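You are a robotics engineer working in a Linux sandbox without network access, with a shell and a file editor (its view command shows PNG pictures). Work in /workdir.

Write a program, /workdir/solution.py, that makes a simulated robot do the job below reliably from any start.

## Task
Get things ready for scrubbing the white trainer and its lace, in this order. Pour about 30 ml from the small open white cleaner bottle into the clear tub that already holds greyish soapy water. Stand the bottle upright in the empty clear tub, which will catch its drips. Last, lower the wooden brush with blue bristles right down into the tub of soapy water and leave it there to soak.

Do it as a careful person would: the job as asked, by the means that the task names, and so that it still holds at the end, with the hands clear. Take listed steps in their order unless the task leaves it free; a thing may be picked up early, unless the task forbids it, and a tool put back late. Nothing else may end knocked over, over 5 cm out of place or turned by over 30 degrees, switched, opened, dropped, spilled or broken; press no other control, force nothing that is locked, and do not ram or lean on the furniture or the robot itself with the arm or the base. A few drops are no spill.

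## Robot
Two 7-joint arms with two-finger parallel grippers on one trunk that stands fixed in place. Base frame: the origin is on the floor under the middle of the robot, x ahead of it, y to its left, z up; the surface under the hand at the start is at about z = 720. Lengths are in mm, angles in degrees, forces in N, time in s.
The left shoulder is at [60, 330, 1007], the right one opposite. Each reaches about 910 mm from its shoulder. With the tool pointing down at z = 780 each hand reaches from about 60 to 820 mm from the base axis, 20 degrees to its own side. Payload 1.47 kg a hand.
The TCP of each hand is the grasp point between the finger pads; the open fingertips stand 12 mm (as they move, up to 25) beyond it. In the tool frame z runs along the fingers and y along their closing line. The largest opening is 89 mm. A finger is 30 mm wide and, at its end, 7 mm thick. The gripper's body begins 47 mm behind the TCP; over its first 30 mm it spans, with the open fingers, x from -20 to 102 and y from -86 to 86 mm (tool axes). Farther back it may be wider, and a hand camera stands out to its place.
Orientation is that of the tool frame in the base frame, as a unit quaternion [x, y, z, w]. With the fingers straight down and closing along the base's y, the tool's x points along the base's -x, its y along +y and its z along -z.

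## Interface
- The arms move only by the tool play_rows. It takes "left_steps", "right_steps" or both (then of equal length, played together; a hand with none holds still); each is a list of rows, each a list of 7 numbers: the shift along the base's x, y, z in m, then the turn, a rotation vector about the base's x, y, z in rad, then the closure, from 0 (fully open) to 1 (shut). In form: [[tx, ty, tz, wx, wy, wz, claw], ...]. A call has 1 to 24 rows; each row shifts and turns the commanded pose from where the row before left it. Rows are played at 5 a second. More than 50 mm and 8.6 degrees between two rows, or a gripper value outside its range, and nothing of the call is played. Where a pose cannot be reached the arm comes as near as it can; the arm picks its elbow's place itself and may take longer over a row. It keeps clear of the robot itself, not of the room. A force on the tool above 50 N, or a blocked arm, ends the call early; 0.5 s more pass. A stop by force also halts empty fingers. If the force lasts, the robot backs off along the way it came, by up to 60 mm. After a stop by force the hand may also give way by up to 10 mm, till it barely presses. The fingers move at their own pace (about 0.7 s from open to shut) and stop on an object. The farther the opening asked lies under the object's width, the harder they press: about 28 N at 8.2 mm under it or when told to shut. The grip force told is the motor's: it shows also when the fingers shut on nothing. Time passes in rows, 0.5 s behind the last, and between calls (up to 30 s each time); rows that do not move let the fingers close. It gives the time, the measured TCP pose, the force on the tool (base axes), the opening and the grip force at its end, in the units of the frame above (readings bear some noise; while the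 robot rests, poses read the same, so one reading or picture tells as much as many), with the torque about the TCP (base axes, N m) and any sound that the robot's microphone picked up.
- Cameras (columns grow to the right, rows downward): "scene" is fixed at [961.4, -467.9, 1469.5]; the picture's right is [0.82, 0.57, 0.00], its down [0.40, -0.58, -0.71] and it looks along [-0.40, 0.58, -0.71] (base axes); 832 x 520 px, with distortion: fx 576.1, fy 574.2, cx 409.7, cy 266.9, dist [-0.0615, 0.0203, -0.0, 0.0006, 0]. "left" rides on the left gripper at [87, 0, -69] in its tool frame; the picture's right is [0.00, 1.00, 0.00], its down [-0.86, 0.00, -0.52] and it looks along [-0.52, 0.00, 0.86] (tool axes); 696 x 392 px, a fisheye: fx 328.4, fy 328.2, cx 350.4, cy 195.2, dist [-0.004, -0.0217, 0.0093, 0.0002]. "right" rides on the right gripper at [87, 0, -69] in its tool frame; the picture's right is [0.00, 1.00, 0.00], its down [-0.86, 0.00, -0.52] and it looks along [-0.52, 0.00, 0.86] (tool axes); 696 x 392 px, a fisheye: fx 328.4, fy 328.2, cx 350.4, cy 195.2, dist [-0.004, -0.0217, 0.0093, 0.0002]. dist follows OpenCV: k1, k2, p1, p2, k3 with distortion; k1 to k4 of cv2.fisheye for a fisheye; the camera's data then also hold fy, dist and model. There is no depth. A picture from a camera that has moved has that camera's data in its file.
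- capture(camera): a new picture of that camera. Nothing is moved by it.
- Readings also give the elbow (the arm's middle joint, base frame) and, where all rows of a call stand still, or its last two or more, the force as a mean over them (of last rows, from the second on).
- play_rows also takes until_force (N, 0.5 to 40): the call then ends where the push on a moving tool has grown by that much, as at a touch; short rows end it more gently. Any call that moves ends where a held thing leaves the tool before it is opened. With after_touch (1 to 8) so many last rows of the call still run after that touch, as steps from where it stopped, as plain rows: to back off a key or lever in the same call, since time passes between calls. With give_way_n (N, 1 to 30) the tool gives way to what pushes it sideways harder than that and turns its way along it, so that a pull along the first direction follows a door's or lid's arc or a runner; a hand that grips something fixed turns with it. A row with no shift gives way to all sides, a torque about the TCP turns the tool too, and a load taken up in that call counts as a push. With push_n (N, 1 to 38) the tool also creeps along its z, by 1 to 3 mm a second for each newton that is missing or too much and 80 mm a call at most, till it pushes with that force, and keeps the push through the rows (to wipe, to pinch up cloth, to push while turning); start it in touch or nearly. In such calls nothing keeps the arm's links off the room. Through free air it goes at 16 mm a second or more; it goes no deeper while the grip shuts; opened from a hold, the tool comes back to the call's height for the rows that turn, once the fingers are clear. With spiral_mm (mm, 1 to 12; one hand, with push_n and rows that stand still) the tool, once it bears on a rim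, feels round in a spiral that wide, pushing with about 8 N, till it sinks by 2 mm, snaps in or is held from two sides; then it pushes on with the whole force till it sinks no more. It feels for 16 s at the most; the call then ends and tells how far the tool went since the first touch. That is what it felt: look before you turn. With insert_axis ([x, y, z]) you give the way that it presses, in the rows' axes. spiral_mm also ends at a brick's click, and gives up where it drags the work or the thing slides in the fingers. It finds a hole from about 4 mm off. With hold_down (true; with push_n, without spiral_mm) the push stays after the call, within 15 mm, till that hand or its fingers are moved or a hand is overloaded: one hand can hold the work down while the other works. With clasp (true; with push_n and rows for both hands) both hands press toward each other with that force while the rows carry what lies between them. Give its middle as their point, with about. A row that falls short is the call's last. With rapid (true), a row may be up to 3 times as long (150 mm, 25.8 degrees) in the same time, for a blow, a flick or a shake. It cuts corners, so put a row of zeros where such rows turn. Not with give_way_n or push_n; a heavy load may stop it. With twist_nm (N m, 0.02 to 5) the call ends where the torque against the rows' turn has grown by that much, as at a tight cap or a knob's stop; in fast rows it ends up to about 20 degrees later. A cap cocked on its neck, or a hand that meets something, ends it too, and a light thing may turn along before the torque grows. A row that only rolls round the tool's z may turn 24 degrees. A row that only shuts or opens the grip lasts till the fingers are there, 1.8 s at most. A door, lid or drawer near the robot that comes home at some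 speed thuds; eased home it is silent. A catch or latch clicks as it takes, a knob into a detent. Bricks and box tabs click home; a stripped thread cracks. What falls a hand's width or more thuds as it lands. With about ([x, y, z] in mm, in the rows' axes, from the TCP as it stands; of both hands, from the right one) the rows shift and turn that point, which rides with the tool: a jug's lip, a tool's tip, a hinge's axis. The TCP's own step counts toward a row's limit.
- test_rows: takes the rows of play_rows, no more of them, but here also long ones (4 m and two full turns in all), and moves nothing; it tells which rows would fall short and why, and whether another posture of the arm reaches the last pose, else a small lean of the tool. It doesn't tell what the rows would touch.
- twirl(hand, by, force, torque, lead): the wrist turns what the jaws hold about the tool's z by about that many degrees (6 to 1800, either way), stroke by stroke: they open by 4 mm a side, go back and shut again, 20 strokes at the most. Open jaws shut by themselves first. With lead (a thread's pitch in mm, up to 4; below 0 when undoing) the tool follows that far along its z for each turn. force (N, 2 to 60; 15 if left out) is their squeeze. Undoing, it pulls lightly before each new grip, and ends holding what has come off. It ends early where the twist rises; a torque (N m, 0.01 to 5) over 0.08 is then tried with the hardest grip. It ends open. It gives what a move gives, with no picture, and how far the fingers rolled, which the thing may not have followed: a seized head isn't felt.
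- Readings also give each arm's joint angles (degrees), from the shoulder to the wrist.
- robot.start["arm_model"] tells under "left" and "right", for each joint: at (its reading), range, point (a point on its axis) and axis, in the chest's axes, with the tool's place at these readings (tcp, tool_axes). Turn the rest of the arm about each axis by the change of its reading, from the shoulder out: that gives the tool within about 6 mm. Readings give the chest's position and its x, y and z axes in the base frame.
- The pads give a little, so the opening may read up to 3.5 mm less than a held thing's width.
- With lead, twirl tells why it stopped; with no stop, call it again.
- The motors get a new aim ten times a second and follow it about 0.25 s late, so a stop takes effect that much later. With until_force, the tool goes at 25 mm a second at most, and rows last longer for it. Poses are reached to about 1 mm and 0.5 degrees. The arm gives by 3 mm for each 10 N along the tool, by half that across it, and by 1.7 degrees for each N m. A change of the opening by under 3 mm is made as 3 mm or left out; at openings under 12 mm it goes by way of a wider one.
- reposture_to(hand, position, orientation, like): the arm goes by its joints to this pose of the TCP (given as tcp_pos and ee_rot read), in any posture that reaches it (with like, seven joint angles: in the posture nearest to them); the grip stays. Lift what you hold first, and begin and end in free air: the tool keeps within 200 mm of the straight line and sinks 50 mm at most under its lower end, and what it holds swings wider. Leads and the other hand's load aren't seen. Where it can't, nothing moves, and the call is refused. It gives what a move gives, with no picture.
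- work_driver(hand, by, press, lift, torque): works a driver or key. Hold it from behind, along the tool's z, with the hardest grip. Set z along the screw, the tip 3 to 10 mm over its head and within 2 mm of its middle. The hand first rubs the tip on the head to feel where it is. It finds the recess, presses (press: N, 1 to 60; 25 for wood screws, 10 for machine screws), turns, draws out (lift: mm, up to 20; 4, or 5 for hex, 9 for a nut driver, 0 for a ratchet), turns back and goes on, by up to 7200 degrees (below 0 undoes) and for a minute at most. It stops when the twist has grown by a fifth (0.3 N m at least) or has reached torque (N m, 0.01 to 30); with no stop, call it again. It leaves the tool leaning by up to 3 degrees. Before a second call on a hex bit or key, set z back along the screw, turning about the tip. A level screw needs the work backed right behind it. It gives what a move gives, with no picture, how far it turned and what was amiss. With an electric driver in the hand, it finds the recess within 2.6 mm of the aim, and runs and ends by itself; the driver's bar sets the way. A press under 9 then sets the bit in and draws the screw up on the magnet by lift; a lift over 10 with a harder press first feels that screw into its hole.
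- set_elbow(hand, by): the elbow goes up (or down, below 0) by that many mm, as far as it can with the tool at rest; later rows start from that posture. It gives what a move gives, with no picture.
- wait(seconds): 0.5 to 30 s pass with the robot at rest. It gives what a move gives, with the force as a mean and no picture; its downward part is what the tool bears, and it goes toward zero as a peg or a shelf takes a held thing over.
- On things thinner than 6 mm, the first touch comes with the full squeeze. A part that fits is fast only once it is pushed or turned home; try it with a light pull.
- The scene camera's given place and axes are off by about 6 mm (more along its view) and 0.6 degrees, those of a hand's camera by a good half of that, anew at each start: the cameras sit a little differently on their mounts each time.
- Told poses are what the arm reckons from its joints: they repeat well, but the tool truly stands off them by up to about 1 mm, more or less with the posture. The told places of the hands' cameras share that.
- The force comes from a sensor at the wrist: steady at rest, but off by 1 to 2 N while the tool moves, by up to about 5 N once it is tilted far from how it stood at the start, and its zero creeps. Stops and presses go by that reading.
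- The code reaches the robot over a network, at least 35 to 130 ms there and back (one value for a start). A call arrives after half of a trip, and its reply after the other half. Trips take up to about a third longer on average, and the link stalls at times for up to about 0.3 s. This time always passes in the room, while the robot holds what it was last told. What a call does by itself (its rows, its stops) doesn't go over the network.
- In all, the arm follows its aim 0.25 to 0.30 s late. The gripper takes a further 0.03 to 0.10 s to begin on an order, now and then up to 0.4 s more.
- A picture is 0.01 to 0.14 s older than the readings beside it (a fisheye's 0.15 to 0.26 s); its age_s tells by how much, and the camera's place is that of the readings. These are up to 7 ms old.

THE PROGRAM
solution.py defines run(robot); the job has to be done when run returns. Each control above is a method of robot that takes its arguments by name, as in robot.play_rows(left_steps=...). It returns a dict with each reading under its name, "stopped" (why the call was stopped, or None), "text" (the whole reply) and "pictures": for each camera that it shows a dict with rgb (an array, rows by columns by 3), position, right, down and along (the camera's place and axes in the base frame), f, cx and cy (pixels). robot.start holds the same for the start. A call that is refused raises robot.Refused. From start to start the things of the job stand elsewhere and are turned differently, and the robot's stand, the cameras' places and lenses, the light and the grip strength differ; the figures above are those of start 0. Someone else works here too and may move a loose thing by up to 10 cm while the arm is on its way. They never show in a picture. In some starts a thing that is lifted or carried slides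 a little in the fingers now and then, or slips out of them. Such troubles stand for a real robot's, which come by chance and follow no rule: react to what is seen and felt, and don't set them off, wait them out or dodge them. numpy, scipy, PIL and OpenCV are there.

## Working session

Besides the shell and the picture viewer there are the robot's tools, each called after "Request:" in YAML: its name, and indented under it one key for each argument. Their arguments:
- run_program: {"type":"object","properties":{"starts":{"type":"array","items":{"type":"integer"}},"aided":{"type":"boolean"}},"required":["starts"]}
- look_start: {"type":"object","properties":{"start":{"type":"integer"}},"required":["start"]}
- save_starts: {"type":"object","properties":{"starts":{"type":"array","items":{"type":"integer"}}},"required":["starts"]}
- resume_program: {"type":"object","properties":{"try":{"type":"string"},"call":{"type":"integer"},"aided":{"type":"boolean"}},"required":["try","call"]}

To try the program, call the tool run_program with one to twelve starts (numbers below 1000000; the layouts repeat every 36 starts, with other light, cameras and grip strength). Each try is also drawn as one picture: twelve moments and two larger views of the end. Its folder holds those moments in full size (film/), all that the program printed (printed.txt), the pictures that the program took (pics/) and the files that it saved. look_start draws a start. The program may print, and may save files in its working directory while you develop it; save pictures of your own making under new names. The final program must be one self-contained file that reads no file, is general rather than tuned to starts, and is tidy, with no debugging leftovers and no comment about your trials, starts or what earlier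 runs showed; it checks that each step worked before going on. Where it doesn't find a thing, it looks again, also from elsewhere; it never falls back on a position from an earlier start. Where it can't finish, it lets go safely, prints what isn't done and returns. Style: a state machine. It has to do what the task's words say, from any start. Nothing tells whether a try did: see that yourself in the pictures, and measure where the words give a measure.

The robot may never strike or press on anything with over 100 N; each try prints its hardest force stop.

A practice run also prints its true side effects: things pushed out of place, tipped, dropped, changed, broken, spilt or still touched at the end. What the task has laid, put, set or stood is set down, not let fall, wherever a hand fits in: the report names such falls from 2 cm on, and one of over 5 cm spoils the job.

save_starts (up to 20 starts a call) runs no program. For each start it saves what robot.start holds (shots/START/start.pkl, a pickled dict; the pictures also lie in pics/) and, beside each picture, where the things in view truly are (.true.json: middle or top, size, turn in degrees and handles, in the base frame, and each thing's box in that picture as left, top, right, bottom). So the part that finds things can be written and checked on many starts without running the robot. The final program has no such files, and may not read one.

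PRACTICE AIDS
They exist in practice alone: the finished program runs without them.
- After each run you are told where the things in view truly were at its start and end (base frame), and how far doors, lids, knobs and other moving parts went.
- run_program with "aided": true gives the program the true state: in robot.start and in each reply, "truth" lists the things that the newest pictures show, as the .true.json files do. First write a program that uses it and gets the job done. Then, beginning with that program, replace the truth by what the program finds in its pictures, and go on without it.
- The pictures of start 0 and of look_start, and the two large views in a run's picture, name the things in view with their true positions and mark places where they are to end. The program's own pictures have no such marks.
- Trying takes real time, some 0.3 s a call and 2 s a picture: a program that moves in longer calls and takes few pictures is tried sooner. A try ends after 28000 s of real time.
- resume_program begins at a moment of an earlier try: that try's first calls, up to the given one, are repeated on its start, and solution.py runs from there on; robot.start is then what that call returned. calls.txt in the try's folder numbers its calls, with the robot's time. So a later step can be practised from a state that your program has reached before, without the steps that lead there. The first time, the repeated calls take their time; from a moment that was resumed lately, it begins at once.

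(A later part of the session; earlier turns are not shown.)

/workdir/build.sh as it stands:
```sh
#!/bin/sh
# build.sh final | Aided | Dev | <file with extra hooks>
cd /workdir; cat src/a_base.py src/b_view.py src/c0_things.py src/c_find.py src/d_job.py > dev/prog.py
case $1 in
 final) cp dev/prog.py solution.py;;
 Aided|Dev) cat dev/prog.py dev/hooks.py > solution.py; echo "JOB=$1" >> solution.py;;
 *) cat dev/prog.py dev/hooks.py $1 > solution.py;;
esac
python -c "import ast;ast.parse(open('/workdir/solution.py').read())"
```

View /workdir/dev/m1187.png

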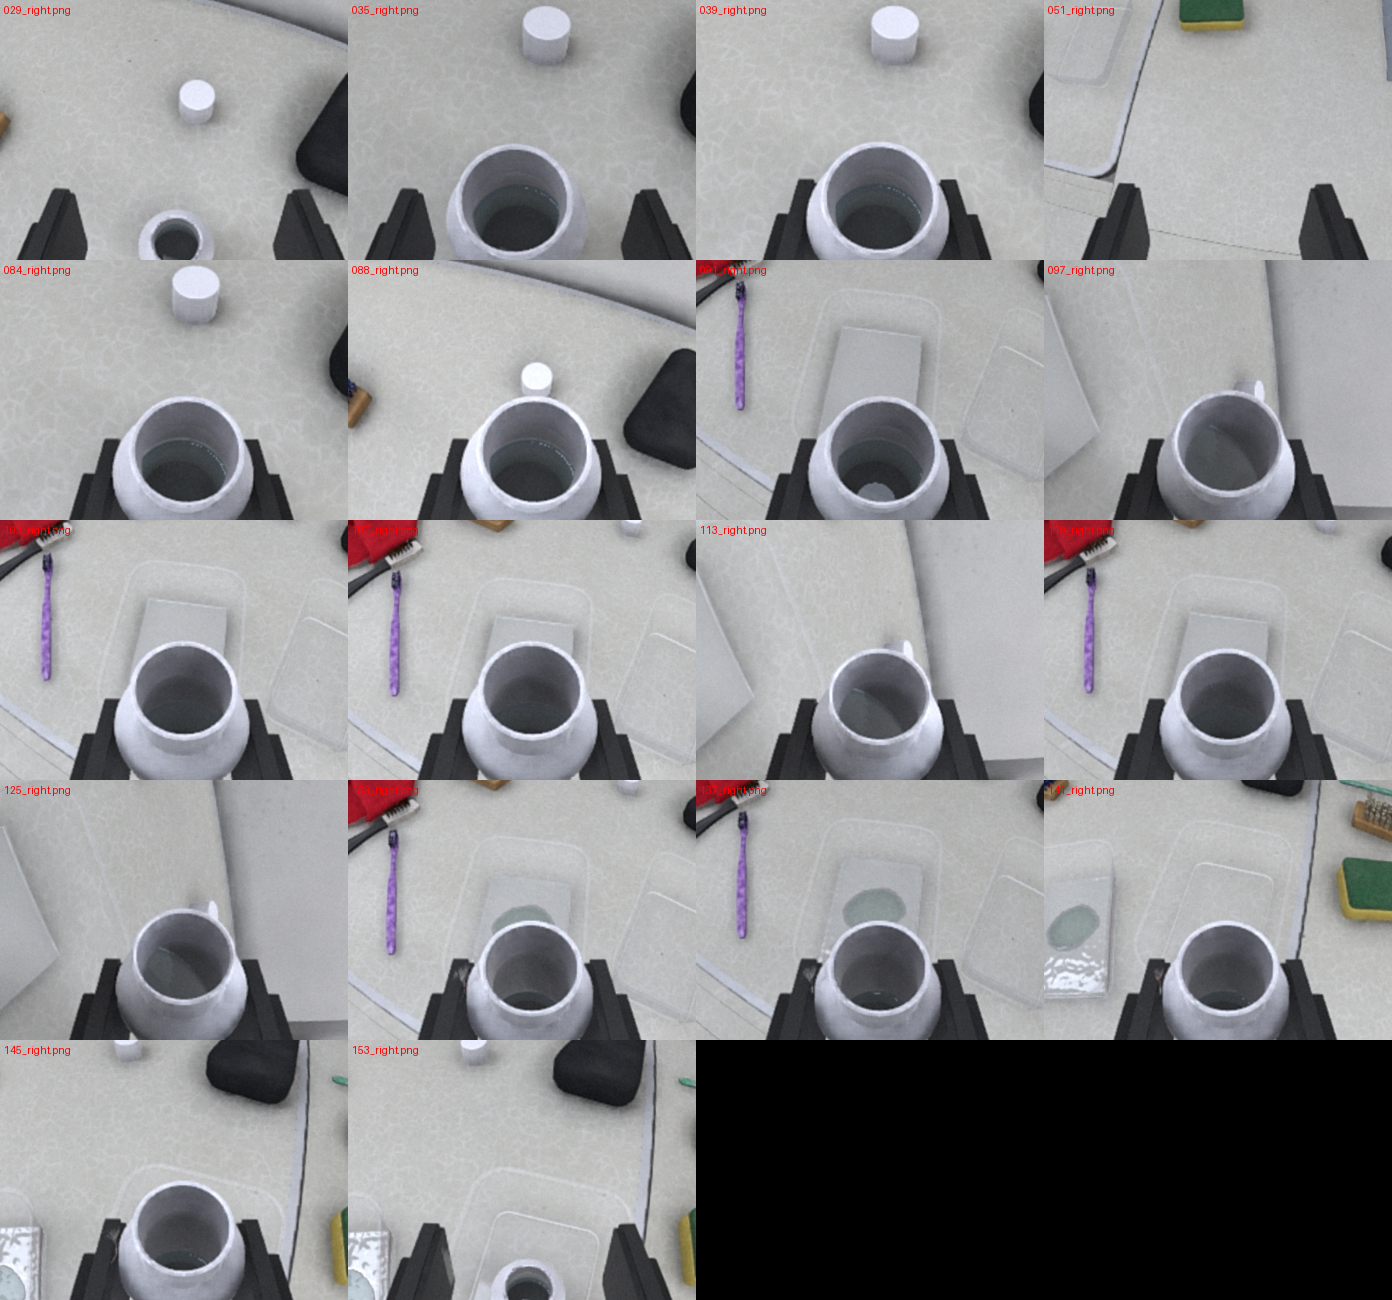

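Request:
resume_program:
  try: "076_start1187"
  call: 116

```text
start 1187: the program crashed; ended at 208 s after 8 calls; force stops 0; side effects: cleaner bottle tipped; spilled 32 ml or g; something was spilt; picture: runs/077_start1187/film.png
truly, at the start (base frame, mm): white cleaner bottle middle [821.0, -58.0, 777.0], turned 150.0 degrees; right plastic tub middle [642.0, -10.0, 751.0], turned -70.0 degrees; left plastic tub middle [700.0, -160.0, 751.0], turned -90.0 degrees; blue scrubbing brush middle [864.0, 190.0, 737.0], turned 81.0 degrees; purple toothbrush middle [624.0, 161.0, 728.0], turned 40.0 degrees; white shoelace middle [605.0, 429.0, 735.0]; black suede brush middle [680.0, 259.0, 730.0], turned -20.0 degrees
truly, at the end (base frame, mm): white cleaner bottle middle [716.0, -575.0, 740.0], turned -118.0 degrees; right plastic tub middle [642.0, -10.0, 751.0], turned -70.0 degrees; left plastic tub middle [700.0, -160.0, 751.0], turned -90.0 degrees; blue scrubbing brush middle [864.0, 190.0, 737.0], turned 81.0 degrees; white shoelace middle [605.0, 429.0, 735.0]; sponge middle [780.0, -330.0, 736.0]; grey cloth middle [856.0, -742.0, 722.0], its own corners [[722.0, -618.0, 722.0], [731.0, -867.0, 724.0], [983.0, -861.0, 722.0], [974.0, -612.0, 722.0]], 100% lying open; pale soft brush middle [900.0, -350.0, 737.0], turned -98.0 degrees; unlaced white trainer middle [730.0, 486.0, 773.0], turned -138.0 degrees; black suede brush middle [680.0, 259.0, 730.0], turned -20.0 degrees; purple toothbrush middle [624.0, 161.0, 728.0], turned 40.0 degrees; wax block middle [1020.0, -490.0, 730.0], turned -75.0 degrees; red cloth middle [789.0, 354.0, 733.0], its own corners [[621.0, 359.0, 743.0], [802.0, 344.0, 725.0], [881.0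, 437.0, 723.0], [838.0, 363.0, 773.0]], 45% lying open
truly, parts that move: spray bottle trigger turns from 0 (shut) to 20 (open) degrees: -0 at the start, -0 to -0 on the way, -0 at the end
right 38.5
[ 36.   90.3 -77.6 128.9  11.1 -72.4 -99.9] [ 639.8 -560.7  940.8]
Traceback (most recent call last):
  File "solution.py", line 1357, in run
    a.play([(p,R@turn(UP,k)) for k in (12,-12,12,-12,0)]);robot.wait(seconds=4)
    ~~~~~~^^^^^^^^^^^^^^^^^^^^^^^^^^^^^^^^^^^^^^^^^^^^^^^
  File "solution.py", line 251, in play
    raise Trouble(f"the {self.name} arm was stopped: {stopped}")
<run_path>.Trouble: the right arm was stopped: stopped in row 4 (right hand): the held thing left the tool; the commanded pose is now the measured one
```

Request:
resume_program:
  try: "076_start1187"
  call: 76

```text
start 1187: the program crashed; ended at 137 s after 8 calls; force stops 0; side effects: cleaner bottle tipped; spilled 63 ml or g; something was spilt; picture: runs/078_start1187/film.png
truly, at the start (base frame, mm): white cleaner bottle middle [821.0, -58.0, 777.0], turned 150.0 degrees; right plastic tub middle [642.0, -10.0, 751.0], turned -70.0 degrees; left plastic tub middle [700.0, -160.0, 751.0], turned -90.0 degrees; blue scrubbing brush middle [864.0, 190.0, 737.0], turned 81.0 degrees; purple toothbrush middle [624.0, 161.0, 728.0], turned 40.0 degrees; white shoelace middle [605.0, 429.0, 735.0]; black suede brush middle [680.0, 259.0, 730.0], turned -20.0 degrees
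truly, at the end (base frame, mm): white cleaner bottle middle [696.0, -582.0, 740.0], turned -111.0 degrees; right plastic tub middle [642.0, -10.0, 751.0], turned -70.0 degrees; left plastic tub middle [700.0, -160.0, 751.0], turned -90.0 degrees; blue scrubbing brush middle [864.0, 190.0, 737.0], turned 81.0 degrees; white shoelace middle [605.0, 429.0, 735.0]; sponge middle [780.0, -330.0, 736.0]; grey cloth middle [856.0, -742.0, 722.0], its own corners [[722.0, -618.0, 722.0], [731.0, -867.0, 724.0], [983.0, -861.0, 722.0], [974.0, -612.0, 722.0]], 100% lying open; pale soft brush middle [900.0, -350.0, 737.0], turned -98.0 degrees; unlaced white trainer middle [730.0, 486.0, 773.0], turned -138.0 degrees; black suede brush middle [680.0, 259.0, 730.0], turned -20.0 degrees; purple toothbrush middle [624.0, 161.0, 728.0], turned 40.0 degrees; wax block middle [1020.0, -490.0, 730.0], turned -75.0 degrees; red cloth middle [789.0, 354.0, 733.0], its own corners [[621.0, 359.0, 743.0], [802.0, 344.0, 725.0], [881.0, 437.0, 723.0], [838.0, 363.0, 773.0]], 45% lying open; green toothbrush middle [990.0, -370.0, 728.0], turned -86.0 degrees
truly, parts that move: spray bottle trigger turns from 0 (shut) to 20 (open) degrees: -0 at the start, -0 to -0 on the way, -0 at the end
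right 38.9
[  30.9   75.8  -67.5  127.9    9.6  -75.  -117.4] [ 640.3 -560.4  939.4]
Traceback (most recent call last):
  File "solution.py", line 1357, in run
    a.play([(p,R@turn(UP,k)) for k in (12,-12,12,-12,0)]);robot.wait(seconds=4)
    ~~~~~~^^^^^^^^^^^^^^^^^^^^^^^^^^^^^^^^^^^^^^^^^^^^^^^
  File "solution.py", line 251, in play
    raise Trouble(f"the {self.name} arm was stopped: {stopped}")
<run_path>.Trouble: the right arm was stopped: stopped in row 10 (right hand): the held thing left the tool; the commanded pose is now the measured one
```

```bash
cd /workdir; ./build.sh final; cmp solution.py dev/solution_v11.py && echo same
```

```text
same
```

```bash
cd /workdir; cmp solution.py runs/076_start1196/solution.py && echo "identical to the file that was tried"; grep -nE "open\(|pickle|truth|imwrite|\.save|breakpoint|JOB=|press_flat" solution.py; grep -n "^import\|^from\|print(" solution.py; python -m pyflakes solution.py 2>/dev/null; wc -l solution.py; python -c "
from PIL import Image
import glob
ds=sorted(glob.glob('runs/072_start*'))
im=Image.new('RGB',(480*3,300*4))
for i,d in enumerate(ds):
    f=sorted(glob.glob(d+'/film/*.png'))[-1]
    im.paste(Image.open(f).resize((480,300)),((i%3)*480,(i//3)*300))
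im.save('dev/ends72.png')"
```

```text
identical to the file that was tried
5:import contextlib
6:import functools
7:import itertools
8:from collections import Counter, namedtuple
10:import cv2
11:import numpy as np
12:from scipy import ndimage, optimize
13:from scipy.spatial.transform import Rotation
896:                print(f"{state.__name__}: tried too often")
901:                print(f"{state.__name__}: {trouble}")
922:            print(f"Done: about {self.poured:.0f} ml poured, the bottle stands in the empty tub, the brush soaks.")
924:            print("Not done:", "; ".join(step for step, done in steps.items() if not done))
1306 solution.py
```

View /workdir/dev/ends72.png

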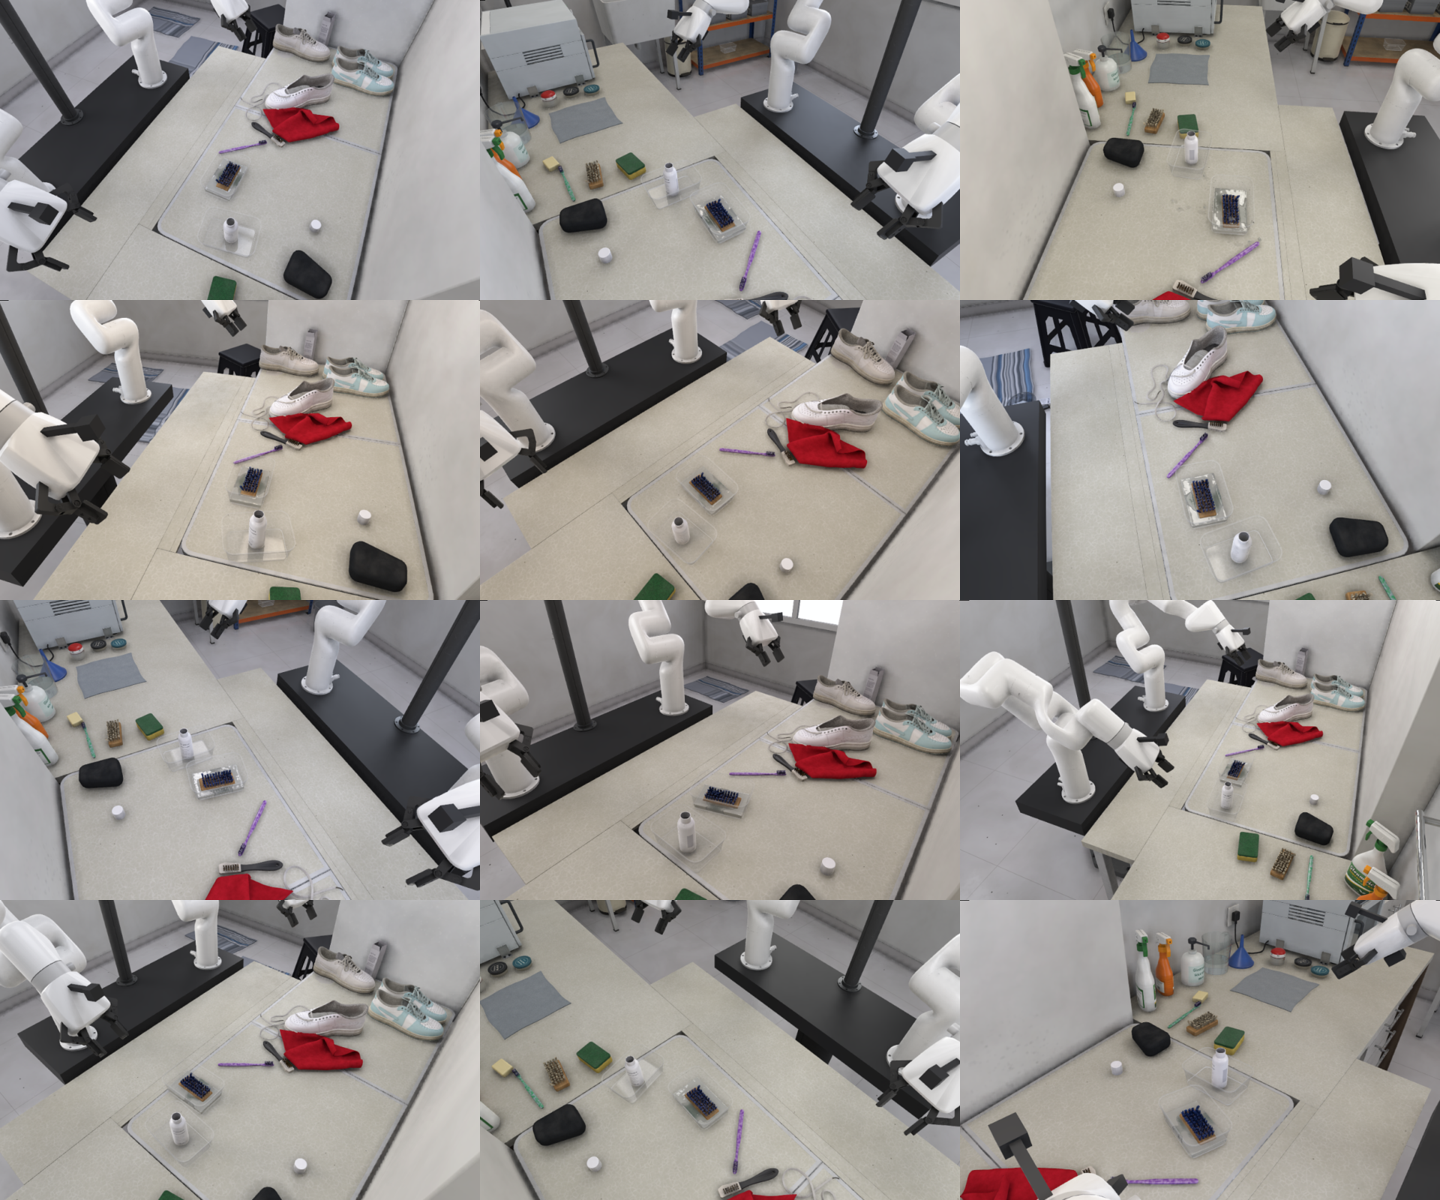

